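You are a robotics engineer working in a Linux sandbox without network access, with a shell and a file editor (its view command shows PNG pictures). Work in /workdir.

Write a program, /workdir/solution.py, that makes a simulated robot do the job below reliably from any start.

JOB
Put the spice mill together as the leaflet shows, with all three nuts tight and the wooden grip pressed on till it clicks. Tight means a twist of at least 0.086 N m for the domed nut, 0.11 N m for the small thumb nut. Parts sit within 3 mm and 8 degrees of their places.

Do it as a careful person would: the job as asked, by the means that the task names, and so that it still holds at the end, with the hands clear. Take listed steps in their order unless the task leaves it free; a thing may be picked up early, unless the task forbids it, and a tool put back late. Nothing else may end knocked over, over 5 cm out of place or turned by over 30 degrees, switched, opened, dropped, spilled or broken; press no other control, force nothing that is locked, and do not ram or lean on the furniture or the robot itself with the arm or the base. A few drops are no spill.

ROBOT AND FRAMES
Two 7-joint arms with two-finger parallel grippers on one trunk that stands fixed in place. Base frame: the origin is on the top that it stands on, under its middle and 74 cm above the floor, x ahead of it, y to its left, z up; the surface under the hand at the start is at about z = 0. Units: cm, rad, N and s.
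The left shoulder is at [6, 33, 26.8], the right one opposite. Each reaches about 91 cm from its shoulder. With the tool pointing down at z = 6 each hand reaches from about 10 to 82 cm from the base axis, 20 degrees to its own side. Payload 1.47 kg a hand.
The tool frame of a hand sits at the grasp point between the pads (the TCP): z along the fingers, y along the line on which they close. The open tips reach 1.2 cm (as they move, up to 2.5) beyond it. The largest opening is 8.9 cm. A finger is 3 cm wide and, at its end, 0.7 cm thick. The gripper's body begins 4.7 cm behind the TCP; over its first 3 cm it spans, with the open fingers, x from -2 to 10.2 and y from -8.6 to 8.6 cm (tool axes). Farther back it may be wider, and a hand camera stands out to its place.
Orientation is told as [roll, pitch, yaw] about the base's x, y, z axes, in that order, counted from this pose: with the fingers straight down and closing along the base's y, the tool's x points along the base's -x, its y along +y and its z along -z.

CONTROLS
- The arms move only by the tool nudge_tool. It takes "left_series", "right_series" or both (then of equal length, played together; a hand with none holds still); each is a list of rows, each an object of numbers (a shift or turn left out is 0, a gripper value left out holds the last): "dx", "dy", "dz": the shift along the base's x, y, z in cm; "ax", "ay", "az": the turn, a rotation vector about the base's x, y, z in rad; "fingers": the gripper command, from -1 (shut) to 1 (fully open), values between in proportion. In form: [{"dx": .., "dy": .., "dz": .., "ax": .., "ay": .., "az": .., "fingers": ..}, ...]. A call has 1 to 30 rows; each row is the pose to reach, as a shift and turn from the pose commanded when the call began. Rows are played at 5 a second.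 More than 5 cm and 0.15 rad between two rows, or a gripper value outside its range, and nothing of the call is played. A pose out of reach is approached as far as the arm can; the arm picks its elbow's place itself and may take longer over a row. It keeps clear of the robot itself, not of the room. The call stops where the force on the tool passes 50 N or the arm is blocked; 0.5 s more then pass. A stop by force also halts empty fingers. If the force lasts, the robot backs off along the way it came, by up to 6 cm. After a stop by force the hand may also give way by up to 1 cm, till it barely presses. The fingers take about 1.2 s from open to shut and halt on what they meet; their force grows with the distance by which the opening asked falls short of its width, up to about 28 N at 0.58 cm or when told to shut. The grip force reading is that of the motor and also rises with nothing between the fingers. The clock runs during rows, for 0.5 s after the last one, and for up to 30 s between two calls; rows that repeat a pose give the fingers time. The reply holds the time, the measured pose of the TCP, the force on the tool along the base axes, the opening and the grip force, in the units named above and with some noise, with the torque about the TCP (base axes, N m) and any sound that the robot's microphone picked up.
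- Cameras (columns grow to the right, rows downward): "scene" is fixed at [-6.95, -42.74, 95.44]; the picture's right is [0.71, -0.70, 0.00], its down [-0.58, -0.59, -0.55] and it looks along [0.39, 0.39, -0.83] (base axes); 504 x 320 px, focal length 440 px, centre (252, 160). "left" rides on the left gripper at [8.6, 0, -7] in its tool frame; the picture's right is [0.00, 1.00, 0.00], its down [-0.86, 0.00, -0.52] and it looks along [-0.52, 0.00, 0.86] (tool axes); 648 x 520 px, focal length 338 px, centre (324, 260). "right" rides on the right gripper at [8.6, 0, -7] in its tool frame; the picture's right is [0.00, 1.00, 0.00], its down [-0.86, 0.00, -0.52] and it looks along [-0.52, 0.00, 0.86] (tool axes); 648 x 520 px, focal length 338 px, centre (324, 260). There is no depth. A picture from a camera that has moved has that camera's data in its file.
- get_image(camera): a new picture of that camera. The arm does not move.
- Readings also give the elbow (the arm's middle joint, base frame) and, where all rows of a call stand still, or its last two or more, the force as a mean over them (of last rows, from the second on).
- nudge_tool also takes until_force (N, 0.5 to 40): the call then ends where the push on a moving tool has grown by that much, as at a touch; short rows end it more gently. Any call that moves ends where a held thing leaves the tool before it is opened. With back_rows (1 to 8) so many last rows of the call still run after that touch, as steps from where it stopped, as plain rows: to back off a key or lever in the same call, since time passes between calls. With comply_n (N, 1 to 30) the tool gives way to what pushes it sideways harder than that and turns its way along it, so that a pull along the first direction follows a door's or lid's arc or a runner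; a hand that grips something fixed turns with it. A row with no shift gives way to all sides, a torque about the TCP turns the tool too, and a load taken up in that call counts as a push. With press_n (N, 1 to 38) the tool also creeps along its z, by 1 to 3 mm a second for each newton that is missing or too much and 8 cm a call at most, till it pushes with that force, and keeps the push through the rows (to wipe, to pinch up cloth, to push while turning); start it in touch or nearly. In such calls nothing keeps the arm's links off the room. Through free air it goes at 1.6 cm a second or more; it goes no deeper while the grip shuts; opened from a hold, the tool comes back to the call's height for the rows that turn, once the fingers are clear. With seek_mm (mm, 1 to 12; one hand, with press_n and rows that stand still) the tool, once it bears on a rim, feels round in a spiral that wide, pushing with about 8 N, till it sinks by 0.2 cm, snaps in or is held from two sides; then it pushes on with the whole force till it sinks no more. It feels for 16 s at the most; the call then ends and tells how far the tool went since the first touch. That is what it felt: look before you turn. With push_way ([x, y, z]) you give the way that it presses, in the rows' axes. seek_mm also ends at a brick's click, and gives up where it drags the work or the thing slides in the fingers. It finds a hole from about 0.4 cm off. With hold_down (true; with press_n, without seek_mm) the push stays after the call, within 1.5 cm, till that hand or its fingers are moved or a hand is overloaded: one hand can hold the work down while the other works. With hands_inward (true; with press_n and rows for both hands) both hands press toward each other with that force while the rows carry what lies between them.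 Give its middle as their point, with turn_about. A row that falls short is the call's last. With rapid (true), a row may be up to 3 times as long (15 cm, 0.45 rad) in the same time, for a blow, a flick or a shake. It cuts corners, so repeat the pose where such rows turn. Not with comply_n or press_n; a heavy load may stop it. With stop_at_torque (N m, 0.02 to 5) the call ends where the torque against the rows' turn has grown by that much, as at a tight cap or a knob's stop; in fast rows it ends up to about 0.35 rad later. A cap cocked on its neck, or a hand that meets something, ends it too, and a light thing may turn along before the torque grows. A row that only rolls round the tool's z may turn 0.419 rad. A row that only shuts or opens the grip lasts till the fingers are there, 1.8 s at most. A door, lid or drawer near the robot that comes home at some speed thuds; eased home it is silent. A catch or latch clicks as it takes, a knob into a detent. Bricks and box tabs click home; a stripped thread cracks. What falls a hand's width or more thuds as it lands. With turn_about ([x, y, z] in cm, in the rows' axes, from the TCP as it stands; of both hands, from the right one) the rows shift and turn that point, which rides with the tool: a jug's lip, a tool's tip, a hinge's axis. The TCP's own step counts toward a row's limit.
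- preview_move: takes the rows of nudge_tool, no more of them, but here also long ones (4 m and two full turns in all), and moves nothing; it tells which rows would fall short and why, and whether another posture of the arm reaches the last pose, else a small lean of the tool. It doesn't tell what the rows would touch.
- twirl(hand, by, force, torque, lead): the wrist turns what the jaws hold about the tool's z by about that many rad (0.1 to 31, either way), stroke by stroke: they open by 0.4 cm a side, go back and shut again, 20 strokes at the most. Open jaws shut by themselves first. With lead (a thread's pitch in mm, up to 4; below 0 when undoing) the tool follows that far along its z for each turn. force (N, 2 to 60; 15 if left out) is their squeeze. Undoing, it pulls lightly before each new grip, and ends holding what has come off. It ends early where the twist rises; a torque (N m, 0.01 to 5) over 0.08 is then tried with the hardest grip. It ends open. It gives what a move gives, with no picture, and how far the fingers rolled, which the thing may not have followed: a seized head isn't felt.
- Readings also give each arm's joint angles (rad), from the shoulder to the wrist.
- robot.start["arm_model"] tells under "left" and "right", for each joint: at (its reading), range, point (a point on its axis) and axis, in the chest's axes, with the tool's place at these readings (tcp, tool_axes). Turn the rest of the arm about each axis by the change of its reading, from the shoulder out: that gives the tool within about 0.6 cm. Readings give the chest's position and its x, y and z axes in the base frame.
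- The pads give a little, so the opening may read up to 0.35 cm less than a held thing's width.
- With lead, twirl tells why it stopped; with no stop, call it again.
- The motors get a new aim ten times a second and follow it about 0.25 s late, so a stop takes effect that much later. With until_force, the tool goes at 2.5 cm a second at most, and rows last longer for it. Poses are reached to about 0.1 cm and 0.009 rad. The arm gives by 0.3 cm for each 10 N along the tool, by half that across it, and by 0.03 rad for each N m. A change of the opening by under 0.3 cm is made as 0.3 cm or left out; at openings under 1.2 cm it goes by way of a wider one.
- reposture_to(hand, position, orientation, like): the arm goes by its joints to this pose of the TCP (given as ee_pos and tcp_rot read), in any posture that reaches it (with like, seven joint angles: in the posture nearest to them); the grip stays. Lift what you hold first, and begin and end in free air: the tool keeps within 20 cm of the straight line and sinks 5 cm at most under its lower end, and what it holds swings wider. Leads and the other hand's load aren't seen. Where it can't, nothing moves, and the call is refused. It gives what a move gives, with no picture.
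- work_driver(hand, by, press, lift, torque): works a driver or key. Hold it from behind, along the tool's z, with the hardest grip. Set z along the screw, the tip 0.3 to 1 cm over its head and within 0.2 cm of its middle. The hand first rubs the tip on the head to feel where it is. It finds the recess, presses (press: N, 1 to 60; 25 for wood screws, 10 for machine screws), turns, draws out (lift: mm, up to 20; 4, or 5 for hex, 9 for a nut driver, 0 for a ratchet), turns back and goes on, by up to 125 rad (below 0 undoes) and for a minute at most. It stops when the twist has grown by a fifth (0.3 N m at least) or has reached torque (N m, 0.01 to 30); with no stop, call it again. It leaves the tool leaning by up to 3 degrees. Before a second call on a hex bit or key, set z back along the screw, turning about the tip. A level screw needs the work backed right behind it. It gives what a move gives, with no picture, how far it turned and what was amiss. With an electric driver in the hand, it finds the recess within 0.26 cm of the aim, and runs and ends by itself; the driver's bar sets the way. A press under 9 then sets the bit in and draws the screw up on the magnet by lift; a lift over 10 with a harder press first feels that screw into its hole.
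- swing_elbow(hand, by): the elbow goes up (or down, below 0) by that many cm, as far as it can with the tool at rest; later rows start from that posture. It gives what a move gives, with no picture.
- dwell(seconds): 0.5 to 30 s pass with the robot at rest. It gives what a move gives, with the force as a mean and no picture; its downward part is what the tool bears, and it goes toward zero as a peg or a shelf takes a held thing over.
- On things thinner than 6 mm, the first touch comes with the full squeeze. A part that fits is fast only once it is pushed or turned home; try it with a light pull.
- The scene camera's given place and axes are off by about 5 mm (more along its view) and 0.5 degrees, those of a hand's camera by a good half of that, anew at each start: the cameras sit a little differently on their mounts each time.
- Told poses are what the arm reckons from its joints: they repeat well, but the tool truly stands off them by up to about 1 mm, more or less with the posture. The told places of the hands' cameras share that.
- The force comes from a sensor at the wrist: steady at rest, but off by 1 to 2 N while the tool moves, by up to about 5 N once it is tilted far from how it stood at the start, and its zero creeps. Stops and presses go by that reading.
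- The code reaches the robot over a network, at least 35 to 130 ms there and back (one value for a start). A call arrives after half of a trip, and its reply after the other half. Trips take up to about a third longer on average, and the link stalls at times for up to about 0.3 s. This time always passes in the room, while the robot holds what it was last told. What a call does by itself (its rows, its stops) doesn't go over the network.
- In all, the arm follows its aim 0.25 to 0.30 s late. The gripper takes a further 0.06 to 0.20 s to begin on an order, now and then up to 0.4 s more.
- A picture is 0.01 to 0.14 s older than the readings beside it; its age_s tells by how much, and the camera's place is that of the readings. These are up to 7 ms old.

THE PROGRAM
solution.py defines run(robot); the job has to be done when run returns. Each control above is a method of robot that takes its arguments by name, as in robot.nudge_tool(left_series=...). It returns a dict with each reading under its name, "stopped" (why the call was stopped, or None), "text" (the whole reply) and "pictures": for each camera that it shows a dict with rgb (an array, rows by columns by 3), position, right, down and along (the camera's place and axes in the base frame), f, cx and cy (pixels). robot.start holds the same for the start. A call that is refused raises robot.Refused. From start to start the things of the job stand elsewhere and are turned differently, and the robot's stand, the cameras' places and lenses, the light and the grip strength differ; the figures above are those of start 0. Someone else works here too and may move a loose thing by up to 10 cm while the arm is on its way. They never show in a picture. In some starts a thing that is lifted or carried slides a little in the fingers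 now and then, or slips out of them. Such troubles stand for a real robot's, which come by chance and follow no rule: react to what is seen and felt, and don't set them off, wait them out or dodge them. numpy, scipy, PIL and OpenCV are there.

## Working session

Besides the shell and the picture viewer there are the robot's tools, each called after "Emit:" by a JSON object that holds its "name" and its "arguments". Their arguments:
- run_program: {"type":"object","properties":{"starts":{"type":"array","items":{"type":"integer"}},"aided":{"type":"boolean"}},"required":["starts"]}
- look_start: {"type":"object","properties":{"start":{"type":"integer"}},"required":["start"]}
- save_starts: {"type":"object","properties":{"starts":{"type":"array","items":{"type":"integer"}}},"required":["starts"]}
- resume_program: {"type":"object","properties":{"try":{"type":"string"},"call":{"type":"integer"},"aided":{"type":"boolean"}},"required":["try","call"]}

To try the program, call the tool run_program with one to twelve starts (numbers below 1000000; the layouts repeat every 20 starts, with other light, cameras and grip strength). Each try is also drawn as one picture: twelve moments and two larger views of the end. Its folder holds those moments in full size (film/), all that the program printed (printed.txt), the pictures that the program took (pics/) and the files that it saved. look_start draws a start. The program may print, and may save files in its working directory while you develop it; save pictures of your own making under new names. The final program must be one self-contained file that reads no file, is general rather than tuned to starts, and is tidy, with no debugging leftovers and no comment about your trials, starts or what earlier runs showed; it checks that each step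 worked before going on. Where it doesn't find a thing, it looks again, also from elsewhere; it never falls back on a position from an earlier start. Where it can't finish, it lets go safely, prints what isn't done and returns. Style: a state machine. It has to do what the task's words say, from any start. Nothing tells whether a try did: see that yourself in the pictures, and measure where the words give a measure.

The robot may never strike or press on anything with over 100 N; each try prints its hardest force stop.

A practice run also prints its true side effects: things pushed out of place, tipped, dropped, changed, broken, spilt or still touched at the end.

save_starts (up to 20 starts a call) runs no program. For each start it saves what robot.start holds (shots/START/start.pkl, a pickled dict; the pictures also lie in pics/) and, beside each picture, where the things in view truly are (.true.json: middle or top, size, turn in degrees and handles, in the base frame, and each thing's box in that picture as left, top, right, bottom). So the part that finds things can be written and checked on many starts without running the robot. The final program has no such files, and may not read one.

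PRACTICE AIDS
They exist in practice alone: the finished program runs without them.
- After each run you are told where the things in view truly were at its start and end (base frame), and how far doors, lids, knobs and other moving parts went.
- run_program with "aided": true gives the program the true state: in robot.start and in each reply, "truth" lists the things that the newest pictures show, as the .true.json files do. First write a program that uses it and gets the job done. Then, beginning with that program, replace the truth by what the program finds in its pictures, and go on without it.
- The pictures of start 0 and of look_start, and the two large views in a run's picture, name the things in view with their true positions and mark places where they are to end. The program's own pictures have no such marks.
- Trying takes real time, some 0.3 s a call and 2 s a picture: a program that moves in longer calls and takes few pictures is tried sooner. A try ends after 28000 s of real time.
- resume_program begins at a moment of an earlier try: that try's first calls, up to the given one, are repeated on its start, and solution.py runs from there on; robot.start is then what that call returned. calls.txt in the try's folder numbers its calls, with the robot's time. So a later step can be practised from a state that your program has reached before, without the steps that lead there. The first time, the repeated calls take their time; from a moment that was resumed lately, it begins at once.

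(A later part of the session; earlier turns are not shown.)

View /workdir/m1.png

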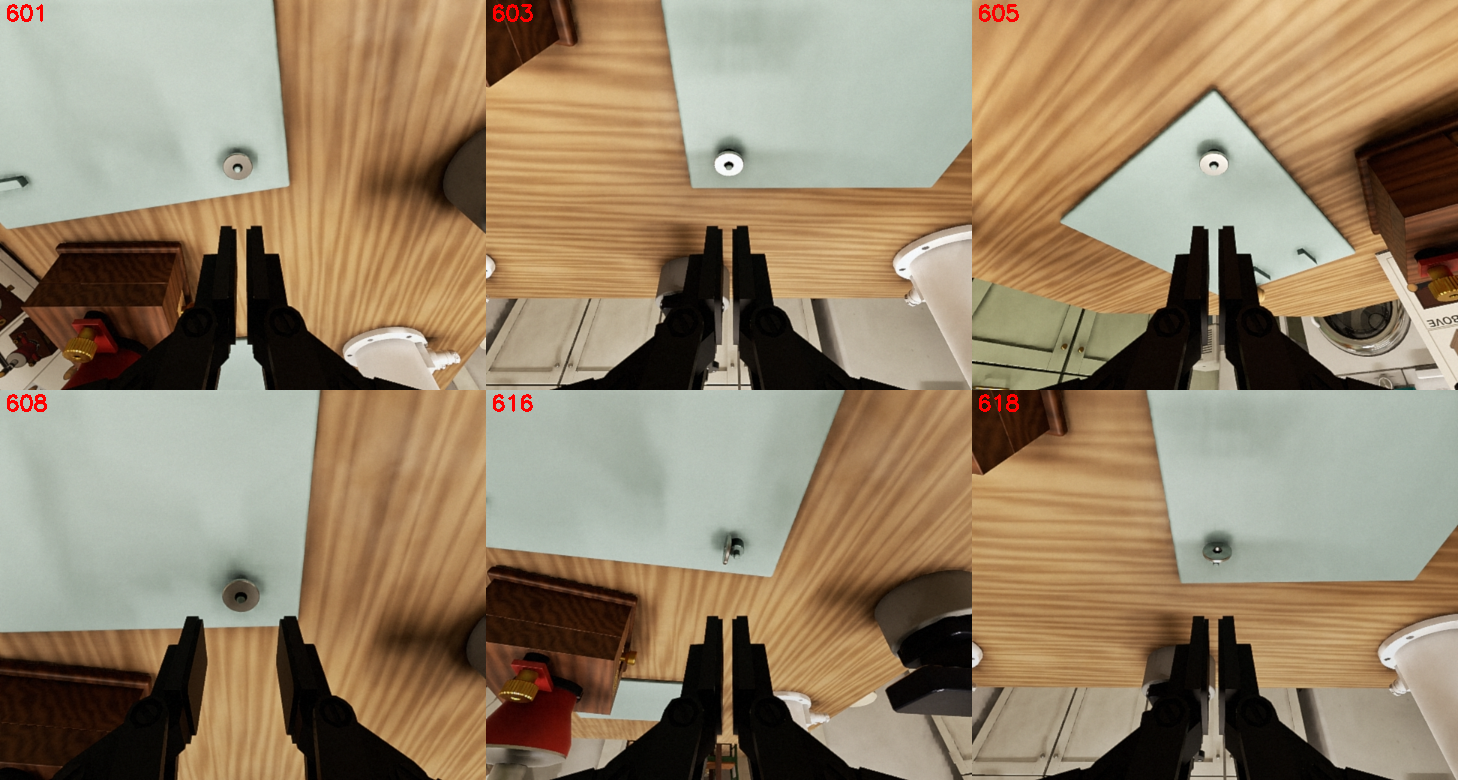

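```bash
cd /workdir; ls; wc -l src/*.py; cat src/60_bench.py
```

```text
dev
m1.png
m2.png
m3.png
old
pics
runs
shots
solution.py
src
start0
   270 src/10_shapes.py
    73 src/20_parts.py
   181 src/30_vision.py
   155 src/40_body.py
   176 src/50_search.py
   272 src/60_bench.py
   283 src/70_hands.py
   328 src/80_plans.py
   619 src/90_job.py
   140 src/debug.py
    17 src/gather.py
  2514 total
# ---------------------------------------------------------------- what stands where

TABLE = np.array([(-4, -66), (68, 66)])


class Ground:
    """The height of whatever stands within some radius of each place."""
    CORNER, SIZE = np.array([-15, -85]), np.array([100, 170])

    def __init__(self, things):
        self.points, self.maps = np.vstack([np.zeros((1, 3)), *(thing.skin for thing in things)]), {}

    def cells(self, P, cell):
        return tuple((np.clip(P[:, :2] - self.CORNER, 0, self.SIZE) / cell + 0.5).astype(int).T)

    def height(self, P, radius):
        cell = max(0.1, radius / 5)
        if radius not in self.maps:
            grid = np.zeros((self.SIZE / cell).astype(int) + 2, np.float32)
            np.maximum.at(grid, self.cells(self.points, cell), self.points[:, 2].astype(np.float32))
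            span = 2 * round(radius / cell) + 1
            self.maps[radius] = cv2.dilate(grid, cv2.getStructuringElement(cv2.MORPH_ELLIPSE, (span, span)))
        return self.maps[radius][self.cells(P, cell)]

    def gap(self, P, radius):
        return (P[:, 2] - self.height(P, radius)).min()

    def stand(self, thing, flip=0.0):
        """The thing stood on its foot, or with a flip on its head, at the place where it is."""
        R = about_z(heading(thing.R @ about_y(flip))) @ about_y(flip)
        level = resting(thing.shape, R, 0).moved([*thing.middle[:2], 0])
        return level.moved(np.median(self.height(level.dots(100), 0.2)) * UP)


@lru_cache(2)
def ground_of(*things):
    return Ground(things)


class Bench:
    def __init__(self):
        self.things, self.boards, self.fitted, self.woods, self.mistaken = {}, [], [], {}, []
        self.leniency = 1.0

    @property
    def box(self):
        return self.things["box"]

    @property
    def middle(self):
        return np.mean([board.t for board in self.boards], 0)

    def ground(self, without=None):
        return ground_of(*self.boards, *(thing for name, thing in self.things.items() if name != without))

    def move_box(self, box):
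        for name in self.fitted:
            self.things[name] = self.things[name].within(self.box.R, self.box.t).placed(box.R, box.t)
        self.things["box"] = box

    def find_fixtures(self, views):
        """Finds the box, the boards, the leaflet and the napkin, and with them how the cameras are mounted."""
        self.woods = {side: wood_colour([view for view in views if view.side == side]) for side in ("left", "right")}
        relief = Relief(views, *TABLE, 0.4)
        (box,), = relief.peaks(poses_of("box"), 1, 1)
        boards = [board for board, in relief.peaks(poses_of("board"), 40, 1, [box]) if shade(board, views, self.woods)[0][2] < -0.2]
        boards = boards[:1] + [board for board in boards if distance(board.t, boards[0].t) > 22][:1]
        if len(boards) < 2:
            return False
        box, *self.boards = adjust([box, *boards], [LEVEL] * 3, views, (8, 6, 4, 3, 2, 1.5), UNKNOWN_MOUNT)
        leaflets = [refine(leaflet, views, tie=LEVEL) for leaflet, in relief.peaks(poses_of("leaflet"), 8, 1, [box, *self.boards])]
        self.things["box"] = self.front_forward(box, views)
        self.things["leaflet"] = max(leaflets, key=lambda sheet: support(sheet, views)[0] - 2 * shade(sheet, views, self.woods)[0][2])
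        self.find_fittings(views)
        self.find_napkin(views)
        return support(box, views)[0] > 0.4

    def front_forward(self, box, views):
        """The box with the side that bears the yellow label as its front."""
        def label(box):
            P = box.at([(-6.05, y, z) for y in np.linspace(-2, 2, 9) for z in (5.7, 6.0, 6.3)])
            facing = [view for view in views if unit(view.eye - P[0]) @ box.R[:, 0] < -0.17]
            seen = [tint(view.colours(P, box.shape), self.woods[view.side]) for view in facing]
            seen = [np.percentile(tints[:, 0] + tints[:, 2], 70) for tints in seen if len(tints) > 15]
            return np.median(seen) if seen else -0.6

        return max(box, box.moved(R=about_z(np.pi)), key=label)

    def find_fittings(self, views):
        def choices(board, fittings):
            for R in (board.R, board.R @ about_z(np.pi)):
                things = {name: Thing(SHAPES[name], R, board.t + R @ place) for name, place in fittings.items()}
                yield sum(support(thing, views)[1] for thing in things.values()), things

        ways = [[max(choices(*pair), key=lambda choice: choice[0]) for pair in zip(boards, FITTINGS)]
                for boards in (self.boards, self.boards[::-1])]
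        for _, things in max(ways, key=lambda way: way[0][0] + way[1][0]):
            self.things.update(things)

    def find_napkin(self, views):
        x, y = np.meshgrid(*(np.arange(*ends) for ends in TABLE.T), indexing="ij")
        P, votes = np.c_[x.ravel(), y.ravel(), np.ones(x.size)], np.zeros(x.size)
        for view in views:
            tints = tint(view.colours(P), self.woods[view.side])
            votes[view.sees(P)] += np.where(tints[:, 2] > 0.4, 1, -0.5)
        _, labels, stats, _ = cv2.connectedComponentsWithStats((votes > 0).reshape(x.shape).astype(np.uint8))
        for k in np.flatnonzero(stats[1:, cv2.CC_STAT_AREA] > 30) + 1:
            middle, size, angle = cv2.minAreaRect(P[labels.ravel() == k, :2].astype(np.float32))
            block = Block(both(size[0] / 2 + 1), both(size[1] / 2 + 1), (0, 7.5))
            self.things[f"napkin {k}"] = Thing(Shape([block], gap=5), about_z(np.radians(angle)), [*middle, 0])

    def off_colour(self, kind, thing, views):
        lo, hi = np.array(LOOKS[kind][1:]).T
        usual, greyest = shade(thing, views, self.woods)
        excess = np.maximum(lo - usual, (greyest if kind in STEEL else usual) - hi)
        return ((np.maximum(excess, 0) / (0.4, 0.15, 0.15)) ** 2).sum() / self.leniency

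    def merit(self, kind, thing, views, ground):
        """About 1 for a part that is really there: by its edges, its colour and how it rests."""
        P = thing.dots(300)
        gaps = P[:, 2] - ground.height(P, 0.2)
        unsteady = max(gaps.min() - 0.3, 0) + (0 if kind in KEPT_ON else 2 * np.mean(gaps < -0.35))
        return support(thing, views)[1] / LOOKS[kind][0] - min(self.off_colour(kind, thing, views), 2) - unsteady

    def candidates(self, kind, relief, count, each):
        """Where a part of this kind may be, with its merit, the best first."""
        ground, found, keeper = self.ground(), [], self.things.get(KEPT_ON.get(kind))
        if keeper:
            thing = refine(Thing(SHAPES[kind], keeper.R, keeper.t), relief.views, (3, 2, 1.5), STANDING)
            merit = self.merit(kind, thing, relief.views, ground)
            if merit > 0.45:
                return [(merit, thing)]
        taken = [thing for name, thing in self.things.items() if name not in ("rails", "peg")]
        taken += [thing for thing in self.mistaken if thing.shape is SHAPES[kind]]
        places = relief.peaks(poses_of(kind), count, each, taken)
        if self.fitted and relief.covers(self.box.t):
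            top = Relief(relief.views, self.box.t[:2] - 10, self.box.t[:2] + 10, 0.2)
            places += top.peaks(poses_of(kind, (BOX_TOP, BOX_TOP + 0.7)), 3, each)
        for poses in places:
            views = best_views(poses[0], relief.views)
            if views and self.off_colour(kind, poses[0], views) < 2:
                things = [refine(pose, views, (4, 3, 2)) for pose in poses] + [refine(ground.stand(poses[0]), views, tie=LEVEL)]
                found += [(self.merit(kind, thing, views, ground), thing) for thing in things]
        return sorted(found, key=lambda pair: -pair[0])

    def find_parts(self, relief):
        """Enters the parts that are not yet known and that the pictures show, those that are plainly seen first."""
        for least, (kind, names) in product((0.65, 0.25), NAMES.items()):
            missing = [name for name in names if name not in self.things]
            found = self.candidates(kind, relief, int(4 + 60 / LOOKS[kind][0]), 4) if missing else []
            for name in missing:
                if found and found[0][0] > least:
                    self.things[name] = found[0][1]
                    found = [pair for pair in found if distance(pair[1].middle, self.things[name].middle) > 1.8]

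    def find_parts_anew(self, relief):
        loose = {name: self.things.pop(name) for name in KIND if name in self.things and name not in self.fitted}
        self.find_parts(relief)
        self.things.update({name: thing for name, thing in loose.items() if name not in self.things})

    def measure_all(self, views):
        """Measures the box, the boards and the cameras' mounts once more, now along with the parts that are well seen."""
        parts = [self.things[name] for name in KIND if name in self.things and support(self.things[name], views)[0] > 0.5]
        fixtures = [self.box, *self.boards]
        fitted = adjust(fixtures + parts, [LEVEL] * 3 + [FREE] * len(parts), views, (4, 3, 2, 2, 1.5, 1.5) * 3, UNKNOWN_MOUNT)
        self.things["box"], *self.boards = fitted[:3]
        self.find_fittings(views)

    def locate(self, name, views):
        """Measures a part in close pictures of the place where it is thought to be, or forgets it."""
        kind, guess = KIND[name], self.things.pop(name)
        ground, reach = self.ground(), guess.shape.radius + 4

        def merit(thing):
            return self.merit(kind, thing, views, ground)

        def levelled(thing):
            stood = ground.stand(thing, np.pi * (thing.R[2, 2] < 0))
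            return best_of([refine(stood, views, (span, 3, 2, 1.5), LEVEL) for span in (3, 5, 8)], views)

        found = self.candidates(kind, Relief(views, guess.middle[:2] - reach, guess.middle[:2] + reach, 0.15), 3, 5)
        thing = max([refine(guess, views), levelled(guess), *(thing for _, thing in found)], key=merit)
        for angle in (0.3, 0.12):
            turns = [*leanings((0, 1), (angle, 4)), turn(np.pi * thing.R[:, 0])]
            thing = max((refine(thing.moved(R=R), views) for R in turns), key=merit)
        if kind in SAME_WAY_UP and thing.R[2, 2] < 0:
            thing = thing.moved(R=turn(np.pi * thing.R[:, 0]))
        level = levelled(thing)
        if merit(level) > merit(thing) - 0.08 * abs(merit(thing)) - 0.1 * (angle_between(level.R, thing.R) < 0.07):
            thing = level
        if merit(thing) < 0.3 or support(thing, views)[0] < 0.38:
            self.mistaken.append(guess)
            return False
        if kind.endswith("nut") and tilt(thing.R) < 0.1:  # it has no rest at so slight a tilt
            thing = ground.stand(thing)
        if kind == "drawer":
            thing = max(thing, thing.moved(1.8 * thing.R[:, 0], turn(np.pi * thing.R[:, 2])), key=lambda way: self.knob(way, views))
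        if kind in ROUND:
            thing = Thing(thing.shape, about_z(np.arctan2(thing.R[1, 2], thing.R[0, 2])) @ about_y(tilt(thing.R)), thing.t)
        self.things[name] = keyed(kind, thing, views) if kind in KEYS else thing
        return True

    def knob(self, drawer, views):
        """How well the pictures show a knob where the drawer has it in this pose."""
        self.things["drawer"] = drawer
        return support(Thing(KNOB, drawer.R, drawer.t), views)[1]

    def confirm(self, name, view, earlier):
        """Whether a part is still where it was measured; the new picture then goes into the measure."""
        thing = self.things[name]
        tie = STANDING if tilt(thing.R) > 0.01 else SHIFT_ONLY
        seen = best_of([refine(thing, [view], (span, 4, 3, 2, 1.5), tie) for span in (4, 8, 12)], [view])
        if distance(seen.t, thing.t) > 0.5 or support(seen, [view])[0] < 0.4:
            return False
        self.things[name] = refine(seen, [view, *earlier], (4, 3, 2, 1.5), tie)
        return True

    def measure_mill(self, views, things=(), ties=()):
        """Measures the box with the spindle and the crank, which have some play on it, along with other things."""
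        self.move_box(refine(self.box, views, (5, 3, 2), LEVEL))
        parts, plays = {}, []
        if "spindle" in self.fitted:
            parts["spindle"] = self.leaning_spindle(views)
            plays.append(HELD_SPINDLE if "hopper" in self.fitted else LOOSE_SPINDLE)
        if "crank" in self.fitted:
            parts["crank"] = self.swung(self.things["crank"], views)
            plays.append(SWINGING)
        tie = jointed(self.box, list(parts.values()), plays)
        box, *rest = adjust([self.box, *parts.values(), *things], [tie, *ties], views, (3, 2, 2, 1.5, 1.5, 1.5), KNOWN_MOUNT)
        self.move_box(box)
        self.things.update(zip(parts, rest))
        return rest[len(parts):]

    def in_play(self, part, views, play):
        return refine(part, views, (3, 2, 1.5), jointed(self.box, [part], [play])[6:, 6:])

    def leaning_spindle(self, views):
        """The spindle stands on the box's axis, unless the pictures clearly show it leaning in its bore."""
        upright = Thing(SHAPES["spindle"], about_z(heading(self.things["spindle"].R)), self.box.t + SPINDLE_FOOT * UP)
        if "hopper" in self.fitted:
            return upright
        straight, *leaning = (self.in_play(Thing(upright.shape, R @ upright.R, upright.t), views, LOOSE_SPINDLE)
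                              for R in leanings((0, 1), (0.035, 6)))
        best = best_of(leaning, views)
        return best if support(best, views)[0] > support(straight, views)[0] + 0.15 else upright

    def swung(self, crank, views):
        """The crank as it has swung round the spindle and drooped."""
        def best_among(swings):
            ways = [Thing(crank.shape, about_z(heading(crank.R) + swing) @ about_y(droop), self.box.t + CRANK_FOOT * UP)
                    for swing, droop in product(swings, (0, 0.04, 0.08, 0.12))]
            ways.sort(key=lambda way: -support(way, views)[1])
            return best_of([self.in_play(way, views, SWINGING) for way in ways[:8]], views)

        near = best_among(np.arange(-4, 5) * 0.04)
        far = near if support(near, views)[0] > 0.5 else best_among(circle(120))
        return far if support(far, views)[0] > 0.55 else near

    def follow_box(self, views):
        """Measures the box anew and tells how far it has moved."""
        old = self.things.pop("box")
        box = best_of([refine(old.moved(R=about_z(a)), views, (8, 5, 3, 2, 1.5), LEVEL) for a in (0, *both(0.12))], views)
        if support(box, views)[0] < 0.45:
            places = Relief(views, old.t[:2] - 25, old.t[:2] + 25, 0.4).peaks(poses_of("box"), 3, 2)
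            box = best_of([box, *(refine(pose, views, (8, 5, 3, 2, 1.5), LEVEL) for poses in places for pose in poses)], views)
            if box.R[:, 0] @ old.R[:, 0] < 0:
                box = box.moved(R=about_z(np.pi))
        self.things["box"] = old
        self.move_box(box)
        return distance(box.t, old.t) + 9 * angle_between(box.R, old.R)
```

```bash
cd /workdir; cat src/80_plans.py
```

```text
# ---------------------------------------------------------------- the leaflet's steps, and how to hold the parts for them

@dataclass(frozen=True)
class Step:
    name: str
    seat: tuple  # the part's place on its base
    stages: tuple  # the heights over its seat at which it is lined up
    yaws: tuple = ()  # how it may be turned on its base; for a nut, how the hand may be turned
    wiggle: float = 0.0  # how far it is turned to and fro to find its seat
    drop: float = 0.0  # how far it may slide into its seat after it is let go
    proud: float = 0.0  # how far it stands over its seat until it is screwed or pressed on
    slack: float = 0.5  # how far short it may stop and yet be in
    lean: float = 0.55  # how far the hand may lean
    sweep: float = 0.0  # the stroke with which a nut is screwed on
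    torque: float = 0.0  # the least twist at which it is tight
    base: str = "box"


QUARTER = np.pi / 2
STEPS = [
    Step("drawer", (-2, 0, 1.2), (0,), yaws=(0,), lean=0.3),
    Step("spindle", (0, 0, SPINDLE_FOOT), (3.2,), yaws=tuple(circle(4)), slack=1.1, lean=0.8),
    Step("cone", (0, 0, BOX_TOP), (11.6,), drop=1.1, slack=1, lean=0.8),
    Step("ring", (0, 0, BOX_TOP), (11.6, 2.6), yaws=tuple(circle(2)), wiggle=0.2, slack=0.3, lean=0.8),
    Step("hopper", (0, 0, 8), (7.7, 2.1), yaws=tuple(circle(2)), wiggle=0.07, lean=0),
    Step("right thumb nut", (0, -STUD_Y, 8.5), (1.6,), yaws=(QUARTER, -QUARTER), proud=0.65, slack=1.3, lean=0, sweep=2.04, torque=0.11),
    Step("left thumb nut", (0, STUD_Y, 8.5), (1.6,), yaws=(-QUARTER, QUARTER), proud=0.65, slack=1.3, lean=0, sweep=2.04, torque=0.11),
    Step("cover", (0, 0, 12.4), (6.4,), slack=1),
    Step("collar", (0, 0, 15), (3.8,), drop=0.3, lean=0.8),
    Step("crank", (0, 0, CRANK_FOOT), (2.8,), yaws=(-QUARTER,), wiggle=0.2, drop=0.2, lean=0.8),
    Step("washer", (0, 0, 17), (1.8,), drop=0.6, slack=0.3),
    Step("domed nut", (0, 0, 17.3), (1.5,), yaws=(1.3, 1.3 + QUARTER), proud=0.7, slack=1.35, lean=0, sweep=2.04, torque=0.086),
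    Step("grip", (PIN_X, 0, 0.55), (2.5,), proud=0.2, slack=1, lean=1.1, base="crank"),
]
# Where the drawer is, from its seat: before the box, just inside, and when it is let go.
DRAWER_OUT, DRAWER_ENTERED, DRAWER_LET_GO = np.array([(-10.5, 0, 0.5), (-8.3, 0, 0.05), (-3.7, 0, 0.1)])
EASY = 1.6  # a plan that costs less than this is good enough

# How a part may be tipped when it is put down.
UPRIGHT, LYING, UPSIDE_DOWN = (0,), (QUARTER, -QUARTER), (np.pi,)
ANYHOW = UPRIGHT + LYING + UPSIDE_DOWN


@dataclass(frozen=True)
class Band:
    """A strip at which a part can be pinched, from so many sides."""
    width: float
    bottom: float
    top: float
    sides: tuple = tuple(circle(24))
    x: float = 0.0
    cost: float = 0.0
    play: float = 0.45  # how much narrower the hold may turn out


ACROSS = (0, np.pi)
BANDS = {
    "drawer": [Band(5.6, 0.5, 2.3, ACROSS, -2.4), Band(5.6, 0.5, 2.3, ACROSS, 1), Band(5.6, 0.5, 2.3, ACROSS, 3.8, 0.5)],
    "spindle": [Band(1.2, 7.8, 9.8), Band(1.2, 5.5, 7.5, cost=0.5)],
    "cone": [Band(3.1, 0, 0.8)],
    "ring": [Band(4.8, 0.8, 2)],
    "hopper": [Band(7.8, 4.25, 5)],
    "thumb nut": [Band(2.16, 1.1, 2), Band(1.3, 0, 0.95, cost=0.3)],
    "cover": [Band(2.36, 1.55, 2.6)],
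    "collar": [Band(2.6, 0, 1)],
    "crank": [Band(2.2, 0, 1, ACROSS), Band(2.2, 0.55, 1, (QUARTER, -QUARTER), cost=0.8)]
             + [Band(1.6, 0, 0.52, ACROSS, x, 1.5) for x in (3, 4.7, 6.4)] + [Band(0.5, 1, 2.4, tuple(circle(8)), PIN_X, 3)],
    "washer": [Band(2.25, -0.2, 0.3)],
    "domed nut": [Band(2.56, 0, 1.05)],
    "grip": [Band(2.56, 1.18, 2.6)],
}


@dataclass(frozen=True)
class Pinch:
    """The band's middle lies `aside` from the pads' middle and `depth` behind the tips."""
    band: Band
    lean: float
    aside: float
    depth: float
    cost: float

    def pose(self, spin, thing):
        R = thing.R @ tool_axes(spin, self.lean)
        middle = thing.at([self.band.x, 0, (self.band.bottom + self.band.top) / 2])
        return middle - R @ [self.aside, 0, tip_reach(self.band.width) - self.depth], R


@dataclass(frozen=True)
class Snatch:
    """A hold on a part just as it lies."""
    band: Band
    offset: np.ndarray
    R: np.ndarray

    def pose(self, _, thing):
        return thing.middle + self.offset, self.R


@lru_cache(None)
def pinches(band, lean):
    """The places on the pads for a band at this lean, the surest first."""
    length, found = band.top - band.bottom, []
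    line = np.outer(np.linspace(-0.5, 0.5, 21) * length, tool_axes(0, lean)[2])
    for aside, depth in product((0, *both(0.4), *both(0.7), *both(1)), (-0.25, -0.15, -0.05, 0.05, 0.15, 0.25, 0.4, 0.6, 0.9, 1.3)):
        bite = length * np.mean((np.abs(aside + line[:, 0]) < 1.4) & (depth - line[:, 2] > 0.15 * abs(np.sin(lean))))
        if bite >= min(0.27, 0.7 * length):
            cost = band.cost + 1.3 * max(1 - bite / min(length, 0.9), 0) + 0.25 * abs(aside) + 0.1 * abs(depth - 0.6)
            found.append(Pinch(band, lean, aside, depth, cost))
    return sorted(found, key=lambda pinch: pinch.cost)


@lru_cache(None)
def suits(kind, pinch, spin):
    """Whether the gripper touches the part at the band alone."""
    part, width = Thing(SHAPES[kind], np.eye(3), np.zeros(3)), pinch.band.width
    p, R = pinch.pose(spin, part)
    P = part.dots(1500)
    return (Blocks(finger_blocks(width + 0.12), R, p).distance(P).min() > 0
            and Blocks(finger_blocks(width + 1), R, p).distance(P).min() > 0.12
            and Blocks(palm_blocks(width), R, p).distance(P).min() > 0.5)


def way_out(R):
    """The most upward direction in which open fingers can leave a part."""
    return unit(UP - R[2, 1] * R[:, 1])


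@dataclass
class Goal:
    cost: float
    thing: Thing  # a seat is given in its base's frame
    q: np.ndarray
    drop: float = 0.0


@dataclass
class Plan:
    cost: float
    hand: Hand
    pinch: Pinch
    spin: float
    opening: float
    q: np.ndarray
    goal: Goal
    to_seat: bool
    origin: Goal = None  # where the part was taken
    troubles: int = 0
    misses: int = 0
    eyes: tuple = ()  # from where the other hand has watched


class Planner:
    """Chooses the hand and the grasp that take a part to its seat, or else to a place from where it can be taken there."""

    def __init__(self, rig, step, failed):
        self.rig, self.bench, self.step, self.kind, self.failed = rig, rig.bench, step, KIND[step.name], failed
        self.ground, self.shape = self.bench.ground(step.name), SHAPES[self.kind]
        self.postures, self.goals, self.prospects = {}, {}, {}
        self.spots = {hand: self.free_spots(hand) for hand in rig.hands}

    def plan(self):
        part = self.bench.things[self.step.name]
        direct, usual = self.search(part), LYING if self.kind == "grip" else UPRIGHT
        if direct:
            plans = [direct, direct.cost > 2.5 and self.search(part, usual)]
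            return min(filter(None, plans), key=lambda plan: plan.cost + 0.6 * (not plan.to_seat))
        ways = (usual, LYING, UPSIDE_DOWN, ANYHOW) if self.kind in ROUND or tilt(part.R) > 1 else (usual,)
        return next(filter(None, (self.search(part, tips) for tips in ways)), None) or self.snatch(part)

    def snatch(self, part):
        """A plan that takes a part which offers no proper hold between the fingers anyhow, and moves it to a free place."""
        plans = []
        for hand, yaw, lean in product(self.rig.hands, circle(24), np.arange(-3, 4) * 0.35):
            R = tool_axes(yaw, lean)
            width = round(np.ptp(part.skin @ R[:, 1]), 1)
            p = part.middle - (tip_reach(width) - 0.6) * R[:, 2]
            lift = self.lift_needed(p, R, width) + 0.1
            hold, p = Snatch(Band(width, 0, 0, play=1.2), p + lift * UP - part.middle, R), p + lift * UP
            q = self.posture(hand, p, R) if width < 8 and lift < 1.2 and self.room(p, R, width) else None
            for rank, spot in enumerate(self.spots[hand] * (q is not None)):
                thing = resting(self.shape, part.R, 0).moved(spot)
                end = hold.pose(0, thing)[0]
                if self.lift_needed(end, R, width) < 0.1 and self.posture(hand, end, R) is not None:
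                    retried = sum(angle_between(R, old) < 0.35 for _, old, _ in self.failed)
                    goal, cost = Goal(0, thing, self.posture(hand, end, R)), hand.strain(p, q) + lift + width + 0.2 * rank + retried
                    plans.append(Plan(cost, hand, hold, 0, width + 0.7, q, goal, False))
                    break
        return min(plans, key=lambda plan: plan.cost, default=None)

    def prospect(self, thing):
        """What it would cost to take the part on from this place on the table."""
        key = *np.round(thing.middle), *np.round(thing.R[:, 2] if self.kind in ROUND else thing.R.ravel(), 1)
        if key not in self.prospects:
            if tilt(thing.R) > 2:
                plan = self.search(thing, LYING, np.inf)
            else:
                plan = self.search(thing, (), EASY) or tilt(thing.R) > 1 and self.search(thing, UPRIGHT, 2 * EASY)
            self.prospects[key] = plan.cost / (2 - plan.to_seat) if plan else np.inf
        return self.prospects[key]

    def posture(self, hand, p, R, sweep=0.0):
        key = hand.side, sweep, *np.round(p / 4), *np.round(R, 2).ravel()
        if key not in self.postures:
            q = hand.reach(p, R, self.ground, hand.other.blocks(hand.other.home_q), sweep)
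            can_lift = q is not None and hand.chain.inverse(np.array([*p[:2], max(p[2], 35)]), R, q) is not None
            self.postures[key] = q if can_lift else None
        return self.postures[key]

    def room(self, p, R, width):
        """How much room the fingers have to their sides at a grasp, or 0."""
        fingers = np.r_[finger_dots(width), finger_dots(min(width + 0.7, WIDEST))] @ R.T + p
        if fingers[:, 2].min() < 0.05 or self.ground.gap(fingers, 0.2) < 0.05 or self.ground.gap(palm_dots(width + 1) @ R.T + p, 0.9) < 0.6:
            return 0
        fingers = np.vstack([fingers + way_out(R) * rise for rise in (0, 1.5, 3.5)])
        return max((room for room in (0.2, 0.5, 0.9) if self.ground.gap(fingers, room) >= 0.05), default=0)

    def search(self, part, tips=(), enough=0.0):
        """The best plan that takes the part to its seat, or with tips to the table, where it is put down in one of these ways."""
        if self.step.sweep and not tips and tilt(part.R) > 0.01:
            return None
        turns, best = [], None
        for band in BANDS[self.kind]:
            for spin, lean in product(band.sides, np.arange(-16, 17) * np.pi / 16):
                R = part.R @ tool_axes(spin, lean)
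                wanted = any(np.cos(tip + lean) > 0.45 for tip in tips) if tips else abs(lean) <= self.step.lean
                if wanted and R[2, 2] < -0.45 and abs(R[2, 1]) < 0.7:
                    retried = sum(distance(p, part.middle) < 3 and angle_between(R, old) < 0.35 for p, old, _ in self.failed)
                    turns.append((1.5 * (1 + R[2, 2]) + 0.8 * abs(R[2, 1]) + 0.15 * abs(lean) + retried, band, spin, lean))
        for turn_cost, band, spin, lean in sorted(turns, key=lambda entry: entry[0]):
            hands = list(self.rig.hands)
            for pinch in pinches(band, lean):
                cost, bound = turn_cost + pinch.cost, best.cost - 0.4 * best.goal.cost if best else np.inf
                if not hands or cost > bound - 0.1 or best and best.cost < enough:
                    break
                if not suits(self.kind, pinch, 0 if self.kind in ROUND else spin):
                    continue
                p, R = pinch.pose(spin, part)
                room = self.room(p, R, band.width)
                for hand in list(hands) if room else ():
                    q = self.posture(hand, p, R)
                    if q is None:
                        hands.remove(hand)
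                        continue
                    total = cost + {0.2: 1.0, 0.5: 0.3, 0.9: 0}[room] + hand.strain(p, q) + 0.3 * sum(old is hand for *_, old in self.failed)
                    goal = total < bound and (self.table_goal(hand, pinch, spin, tips) if tips else self.seat_goal(hand, pinch, spin))
                    if goal and (not best or total + goal.cost < best.cost):
                        opening = min(band.width + 0.7 + 1.5 * (room - 0.2), WIDEST)
                        best = Plan(total + goal.cost, hand, pinch, spin, opening, q, goal, not tips)
                    if goal and room == 0.9 and goal.drop < 0.1:
                        hands.remove(hand)
        return best

    def lift_needed(self, p, R, width):
        """By how much the gripper, holding or opened, would cut into what stands there."""
        opened = min(width + 0.6, WIDEST)
        fingers = np.r_[finger_dots(width), finger_dots(opened)] @ R.T + p
        return max(0.04 - self.ground.gap(fingers, 0.2), 0.2 - self.ground.gap(palm_dots(opened) @ R.T + p, 0.5), 0)

    def seat_goal(self, hand, pinch, spin):
        step, base = self.step, self.bench.things[self.step.base]
        if pinch.band.width < 1 or step.sweep and (pinch.aside or pinch.band.cost) or step.name == "domed nut" and hand.side != "left":
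            return None
        seat = step.seat + DRAWER_LET_GO * (step.name == "drawer")
        to_stage = UP * step.stages[0] / 2 + base.R @ (DRAWER_OUT - DRAWER_LET_GO) * (step.name == "drawer")
        ways, options = step.yaws or circle(12), []
        for rank, way in enumerate(ways):
            thing = Thing(self.shape, about_z(way + step.sweep / 2 - spin * (self.kind in ROUND)), seat)
            key = hand.side, pinch, way, spin * (self.kind not in ROUND)
            if key not in self.goals:
                p, R = pinch.pose(spin, thing.placed(base.R, base.t))
                drop = 0 if step.sweep else self.lift_needed(p, R, pinch.band.width)
                q = self.posture(hand, p + to_stage, R, step.sweep) if drop <= step.drop else None
                self.goals[key] = drop, q
            drop, q = self.goals[key]
            if q is not None:
                options.append(Goal(0.5 * drop + hand.chain.strain(q) + 1.5 * rank * bool(step.sweep), thing, q, drop))
        return min(options, key=lambda goal: goal.cost, default=None)

    def free_spots(self, hand):
        """Free places on the table or on a board, the most roomy and handy first."""
        P = np.stack(np.meshgrid(np.arange(17, 48), np.arange(-38, 39) + round(self.bench.middle[1]), [0.0]), -1).reshape(-1, 3)
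        P = P[np.linalg.norm(P[:, :2] - hand.other.chain.points[0][:2], axis=1) > 29]
        least, most = round(min(self.shape.hi[:2]) + 1), round(self.shape.radius + 1)
        for board in self.bench.boards:
            P[(np.abs(board.own(P)[:, :2]) < board.shape.hi[:2] - least).all(1), 2] = BOARD_TOP
        cost = 0.05 * np.linalg.norm(P - [26, 4 * hand.sign, 0], axis=1) + 99 * (self.ground.height(P, least) > P[:, 2] + 0.1)
        for room, height in ((0, 0.1), (2, 0.1), (4, 1), (8, 5)):
            cost += self.ground.height(P, most + room) > P[:, 2] + height
        for place, *_ in self.failed:
            cost += 2 * (np.linalg.norm(P - place, axis=1) < 6)
        spots = []
        for _ in range(10):
            spots += [P[cost.argmin()]] * bool(cost.min() < 99)
            cost[np.linalg.norm(P - P[cost.argmin()], axis=1) < 8] = 99
        return spots

    def rests_freely(self, thing, level):
        P = thing.dots(150)
        return self.ground.height(P, 0.9).max() < level + 0.1 and self.ground.height(P, 0.2).min() > level - 0.1

    def table_goal(self, hand, pinch, spin, tips):
        tried = []
        for (rank, spot), tip in product(enumerate(self.spots[hand]), tips):
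            if np.cos(tip + pinch.lean) < 0.45:
                continue
            options, most = [], 0.05 if self.kind == "thumb nut" and tip == 0 else 0.7
            for way in circle(8):
                key = hand.side, pinch, rank, tip, way, spin * (self.kind not in ROUND)
                if key not in self.goals:
                    thing = resting(self.shape, about_z(way) @ about_y(tip) @ about_z(-spin), 0).moved(spot)
                    p, R = pinch.pose(spin, thing)
                    drop = self.lift_needed(p, R, pinch.band.width)
                    q = self.posture(hand, p, R) if drop <= most and self.rests_freely(thing, spot[2]) else None
                    self.goals[key] = None if q is None else (hand.strain(p, q) + 1.2 * drop, thing.t, q, drop)
                if self.goals[key]:
                    cost, t, q, drop = self.goals[key]
                    thing = Thing(self.shape, about_z(way) @ about_y(tip) @ about_z(-spin), t)
                    options.append(Goal(cost + 0.2 * rank + 0.3 * abs(tip + pinch.lean), thing, q, drop))
            for goal in sorted(options, key=lambda goal: goal.cost):
                prospect = 0 if tips is ANYHOW else self.prospect(goal.thing)
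                goal.cost += 0.6 * prospect
                if prospect < EASY:
                    return goal
                tried += [goal] * bool(prospect < np.inf)
        return min(tried, key=lambda goal: goal.cost, default=None)
```

```bash
cd /workdir; sed -n 1,330p src/90_job.py
```

```text
# ---------------------------------------------------------------- the job

class State(Enum):
    SURVEY = auto()
    SQUARE_BOX = auto()
    NEXT_PART = auto()
    FIND = auto()
    SEARCH = auto()
    CHOOSE = auto()
    GRASP = auto()
    SET_DOWN = auto()
    CARRY = auto()
    GAUGE = auto()
    LINE_UP = auto()
    SLIDE_IN = auto()
    PUSH_HOME = auto()
    INSERT = auto()
    START_THREAD = auto()
    SCREW = auto()
    PRESS_ON = auto()
    RELEASE = auto()
    CHECK = auto()
    RECOVER = auto()
    FINISH = auto()


# How often a state may be entered for one part.
LIMITS = {State.SURVEY: 3, State.SQUARE_BOX: 6, State.FIND: 24, State.SEARCH: 10, State.CARRY: 14, State.LINE_UP: 24,
          State.PUSH_HOME: 6, State.SCREW: 6, State.PRESS_ON: 4, State.RECOVER: 20}

# The left hand's places, yaws and leans for an overview of the table; the right hand's are their mirror images.
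OVERVIEW = [((34, 3, 26), 0.1, 0.15), ((42, 37, 26), 1.3, 0.45), ((23, 56, 28), 1.9, 0.55),
            ((20, 16, 29), 1.5, 0.2), ((25, 24, 28), 3.1, 0.3), ((31, 17, 26), 4.5, 0.6)]


class Job:
    def __init__(self, robot):
        self.bench = Bench()
        self.rig, self.things = Rig(robot, self.bench), self.bench.things
        self.left, self.right = self.rig.hands
        self.step, self.plan, self.stage, self.views = None, None, 0, []
        self.visits, self.failed, self.last_place, self.searches = Counter(), [], None, 0
        self.threaded, self.felt_in, self.doubts, self.resume = False, False, 0, State.SURVEY

    @property
    def hand(self):
        return self.plan.hand

    @property
    def part(self):
        return self.things[self.step.name]

    def run(self, state=State.SURVEY):
        while state is not State.FINISH:
            self.visits[state] += 1
            if self.visits[state] > LIMITS.get(state, np.inf) or self.rig.calls > MOST_CALLS:
                break
            try:
                state = getattr(self, state.name.lower())()
            except Trouble as trouble:
                print(f"{state.name}: {trouble}")
                state = State.RECOVER
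        self.finish()

    # ------------------------------------------------------------ looking

    def look(self, marks, shape, count, spans, slants, views=()):
        """Adds pictures of some points from new sides, taken by the nearer hand if it can."""
        views, target = list(views), marks.mean(0)
        near = min(self.rig.hands, key=lambda hand: abs(hand.home[0][1] - target[1]) + 22 * hand.parked)
        for _ in range(count):
            for hand in (near, near.other):
                hand.other.park()
                pose = hand.vantage(marks, shape, [view.eye for view in views], spans, slants)
                if pose:
                    views.append(hand.picture_from(*pose))
                    break
        if not views:
            raise Trouble("no place to look from")
        return views

    def overview(self, shift):
        views = []
        for hand in self.rig.hands:
            hand.other.park()
            own = []
            for (x, y, z), yaw, lean in OVERVIEW:
                p, R = np.array([x + shift, hand.sign * y, z + abs(shift)], float), tool_axes(hand.sign * yaw, lean)
                q = hand.reach(p, R, self.bench.ground(), hand.other.blocks())
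                if q is not None:
                    own.append(hand.picture_from(p, R, q))
            hand.sight_in(own)
            views += own
        return views

    def survey(self):
        self.things.clear()
        views = self.overview(3 * (self.visits[State.SURVEY] - 1))
        if not self.bench.find_fixtures(views):
            return State.SURVEY
        self.bench.find_parts(Relief(views, *TABLE, 0.25))
        self.bench.measure_all(views)
        for view in views:
            (self.left if view.side == "left" else self.right).mount = view.mount
        self.resume = State.SQUARE_BOX
        return State.SQUARE_BOX

    def find(self):
        self.resume, self.threaded = State.FIND, False
        if self.step.name not in self.things:
            return State.SEARCH
        self.last_place, self.views = self.part.middle, []
        for count in (2, 1):
            span = 19 + self.part.shape.radius
            self.views = self.look(self.part.dots(30), self.part.shape, count, (span, span + 5), (0.7, 0.5, 0.9), self.views)
            if not self.bench.locate(self.step.name, self.views):
                return State.SEARCH
            if tilt(self.part.R) < 0.03:
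                break
        self.searches = 0
        return State.CHOOSE

    def search(self):
        """Looks around the place where the part was last seen; the next time all over the table, and then at all loose parts anew."""
        name, level = self.step.name, self.searches % 3
        self.things.pop(name, None)
        self.resume, self.bench.leniency, self.searches = State.FIND, 1 + 0.5 * self.searches, self.searches + 1
        if self.last_place is not None and level == 0:
            middle = self.last_place * [1, 1, 0]
            marks = middle + [(x, y, 1.5) for x, y in product((-9, -3, 3, 9), repeat=2)]
            views = self.look(marks, None, 4, (34, 39), (0.3, 0.45))
            self.bench.find_parts(Relief(views, middle[:2] - 24, middle[:2] + 24, 0.2))
        else:
            views, across = [], 3 * (self.searches % 4 % 3)
            for board, corner in product(self.bench.boards, [(9, 8), (9, -8), (-11, -9), (-11, 9)]):
                marks = board.t + [(corner[0] + x, corner[1] + y, 1.5) for x, y in product((-4, 4), repeat=2)]
                views = self.look(marks, None, 1, (31 + across, 38), (0.3, 0.45), views)
            if level < 2:
                self.bench.find_parts(Relief(views, *TABLE, 0.25))
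            if name not in self.things:
                self.bench.mistaken.clear()
                self.bench.find_parts_anew(Relief(views + self.overview(across - 3), *TABLE, 0.25))
        return State.CHECK if self.felt_in and name not in self.things else State.FIND

    # ------------------------------------------------------------ taking a part

    def square_box(self):
        """The drawer goes in from the front, so a box that faces away is turned by its seat ring."""
        box = self.bench.box
        angle = np.clip(-heading(box.R), -1.7, 1.7)
        if abs(angle) < 0.35:
            return State.NEXT_PART
        p = box.t + UP * (BOX_TOP + 0.15 + tip_reach(6.4))
        hand, R, q = self.rig.handiest(p, circle(12), -1.15 * angle)
        hand.other.park()
        hand.travel(p + 6 * UP, R, q)
        hand.grip(7.8)
        if self.bench.follow_box([hand.picture()]) > 1:
            return State.SQUARE_BOX
        if hand.feel(p, 5, 0.3) > 0.3:
            raise Trouble("the fingers did not get round the seat ring")
        hand.grip(SHUT)
        shift = [0, np.clip(self.bench.middle[1] - box.t[1], -3, 3), 0]
        hand.move(hand.p + shift + 0.1 * UP, step=0.5)
        hand.move(hand.p, about_z(1.1 * angle) @ R)
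        hand.grip(7.8)
        hand.move(hand.p + 8 * UP)
        self.bench.move_box(box.moved(shift, about_z(angle)))
        self.bench.follow_box(self.look(self.bench.box.dots(30), box.shape, 2, (32, 37), (0.5, 0.3)))
        return State.SQUARE_BOX

    def next_part(self):
        remaining = [step for step in STEPS if step.name not in self.bench.fitted]
        if not remaining:
            return State.FINISH
        self.step, self.plan, self.felt_in, self.bench.leniency = remaining[0], None, False, 1.0
        self.visits, self.failed, self.last_place, self.searches = Counter(), [], None, 0
        return State.FIND

    def choose(self):
        self.plan = Planner(self.rig, self.step, self.failed).plan()
        if not self.plan:
            raise Trouble(f"no way to grasp the {self.step.name}")
        return State.GRASP

    def grasp(self):
        plan, hand, name, width = self.plan, self.hand, self.step.name, self.plan.pinch.band.width
        p, R = plan.pinch.pose(plan.spin, self.part)
        seen_twice = any(distance(place, self.part.middle) < 0.4 for place, *_ in self.failed)
        self.failed.append((self.part.middle, R, hand))
        above = way_out(R) * (self.part.skin[:, 2].max() - (p + tip_reach(width) * R[:, 2])[2] + 3.5)
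        hand.other.park()
        hand.travel(p + above, R, plan.q)
        hand.grip(plan.opening)
        if not self.bench.confirm(name, hand.picture(), self.views) and not seen_twice:
            return State.FIND
        p, R = plan.pinch.pose(plan.spin, self.part)
        hand.move(p + above, R, 1.0)
        if hand.feel(p, 4, 0.25) > 0.25:
            raise Trouble(f"the fingers met something beside the {name}")
        hand.grip(SHUT)
        if not -plan.pinch.band.play < hand.width - width < 0.3:
            raise Trouble(f"the fingers did not close on the {name}")
        plan.origin, centred = Goal(0, self.part, plan.q), hand.p + hand.R[:, 1] * ((p - hand.p) @ hand.R[:, 1])
        hand.load, self.felt_in = Load(name, width, *[self.part.within(R, centred)] * 2), False
        if hand.feel(hand.p + 3.5 * UP, 12, 0.35) > 0.5:
            hand.feel(p, 2, 0.2)
            hand.let_go(plan.opening)
            raise Trouble(f"the {name} did not come up")
        return State.CARRY if plan.to_seat else State.SET_DOWN

    def set_down(self):
        hand, goal = self.hand, self.plan.goal
        p, R = hand.pose_for(goal.thing)
        self.resume = State.FIND
        hand.other.park()
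        hand.travel(p + 5 * UP, R, goal.q)
        if not 0.05 < hand.feel(p + UP * (goal.drop - 1.2), 2.5, 0.2) < 2.3 + 0.4 * self.plan.troubles:
            self.failed.append((goal.thing.middle, R, hand))
            raise Trouble(f"the {self.step.name} cannot be put down there")
        hand.let_go(min(hand.width + 1.2, WIDEST))
        hand.move(hand.p + 5 * UP)
        self.things[self.step.name] = goal.thing
        return State.FIND

    # ------------------------------------------------------------ putting it in

    def target(self, height=0.0, aside=(0, 0, 0)):
        """Where the part is wanted, at some height over its seat."""
        step, base = self.step, self.things[self.step.base]
        thing = Thing(SHAPES[KIND[step.name]], self.plan.goal.thing.R, np.add(step.seat, aside)).placed(base.R, base.t).moved(height * UP)
        if step.base == "box" and thing.t[2] > 12:
            spindle = self.things["spindle"]
            thing.t[:2] = spindle.at([0, 0, min(thing.middle[2], SPINDLE_TOP) - spindle.t[2]])[:2]
            if step.name == "crank":
                thing.R = about_z(wrap(heading(spindle.R) - heading(thing.R), QUARTER)) @ thing.R
        return thing

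    def staged(self):
        return self.target(self.step.stages[self.stage], DRAWER_OUT * (self.step.name == "drawer"))

    def bring_helper(self, marks, poses=()):
        """Takes the other hand to a new side from which it sees these points, clear of the working arm in the given poses."""
        hand, helper = self.hand, self.hand.other
        postures = [q for q in (hand.chain.inverse(p, R, hand.q, 0) for p, R in poses) if q is not None]
        p, R = poses[0] if poses else (hand.p, hand.R)
        helper.grip(SHUT)
        for _ in range(3):
            eyes = [p + R @ CAMERA_AT, *self.plan.eyes[-2:] * bool(poses)]
            pose = helper.vantage(marks, self.part.shape, eyes, (23, 27, 32), (1.05, 0.85, 1.25), postures)
            if not pose:
                return
            with suppress(Shortfall):
                helper.travel(*pose)
                self.plan.eyes += (helper.p + helper.R @ CAMERA_AT,)
                return

    def both_views(self):
        return [hand.picture() for hand in self.rig.hands if not hand.parked]

    def carry(self):
        hand, step, self.stage, self.resume = self.hand, self.step, 0, State.FIND
        hand.other.park()
        staged = self.staged()
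        p, R = hand.pose_for(staged)
        top = max(self.things[name].skin[:, 2].max() for name in ("box", *self.bench.fitted))
        hand.travel(p + UP * max(3, top + 2 - staged.t[2]), R, self.plan.goal.q)
        hand.tare()
        seat, _ = hand.pose_for(self.target(0, DRAWER_LET_GO * (step.name == "drawer")))
        carried, self.things[step.name] = self.part, staged
        lower = staged.dots(60)
        lower = lower[lower[:, 2] < staged.t[2] + 2.5]
        marks = np.r_[lower, np.linspace(staged.t - 0.7 * UP, staged.t - 2 * UP, len(lower))] if step.name != "drawer" else lower
        self.bring_helper(marks, [(p, R), (seat, R), (seat + 5.5 * UP, R)])
        self.things[step.name] = carried
        views = self.both_views()
        if self.bench.follow_box(views) > 1.5:
            return State.CARRY
        self.measure(views)
        return State.GAUGE if step.name == "spindle" else State.LINE_UP

    def gauge(self):
        """Touches the box's top with the spindle's foot, to learn whether it has slid in the fingers."""
        hand = self.hand
        p, R = hand.pose_for(self.target(BOX_TOP - SPINDLE_FOOT, (-1.1, 1.1, 0)))
        hand.move(np.array([*p[:2], hand.p[2]]), R, 1.0)
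        sag = hand.feel(p - 1.4 * UP, 2.5, 0.12) - 1.4
        if sag < -1.3:
            raise Trouble("the spindle did not touch the box")
        if abs(sag) > 0.2:
            hand.load.thing = hand.load.anchor = self.part.moved(-sag * UP).within(hand.R, hand.p)
        hand.move(hand.p + 2 * UP)
        return State.LINE_UP

    def measure(self, views):
        """Measures the held part together with the mill, so that the cameras' errors cancel.

        The part counts as sitting the way it was grasped, unless the pictures clearly show that it has slid or pivoted."""
        hand, load, kind = self.hand, self.hand.load, KIND[self.step.name]
        grasped = load.anchor.placed(hand.R, hand.p)
        firm, loose = (grip_tie(hand.R[:, 1], grasped.R[:, 2], kind in ("hopper", "ring", "spindle"), free) for free in (False, True))

        def fit(starts, tie):
            return max((refine(start, views, (3, 3, 2, 1.5), tie) for start in starts),
                       key=lambda thing: support(thing, views)[0] - 0.1 * distance(thing.middle, grasped.middle))

        def pivoted(thing):
            return fit([thing.moved(R=turn(angle * hand.R[:, 1])) for angle in (0, *both(0.15), *both(0.3))], loose)

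        slides = product((-0.6, -0.3, 0, 0.3, 0.6), [0], (-0.4, 0, 0.3, 0.6, 0.9))
        still, slid = fit([grasped], firm), fit([self.part, *(grasped.moved(hand.R @ slide) for slide in slides)], firm)
        for_slide = 0.1 if sum(support(slid, [view])[0] > 0 for view in views) > 1 else 0.2
        for_pivot = 0.15 if self.step.sweep else 0.05
        options = [(still, firm, 0), (slid, firm, for_slide), (pivoted(still), loose, for_pivot), (pivoted(slid), loose, for_slide + for_pivot)]
        part, tie, _ = max(options, key=lambda option: max(support(option[0], views)[0], 0.35) - option[2])
        part, = self.bench.measure_mill(views, [part], [tie])
        load.thing = (keyed(kind, part, views) if kind in KEYS else part).within(hand.R, hand.p)
        if support(part, views)[0] > support(still, views)[0] + 0.22:
            load.anchor = load.thing
        if self.step.name == "crank":
            self.things["spindle"] = keyed("spindle", self.things["spindle"], views)
        hand.read()

    def line_up(self):
        hand = self.hand
        p, R = hand.pose_for(self.staged())
        hand.move(np.array([*p[:2], hand.p[2]]), R, 1.0)
        if hand.feel(p, 3, 0.4) > 0.3:
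            raise Trouble(f"the {self.step.name} touched too early")
        for _ in range(3):
```

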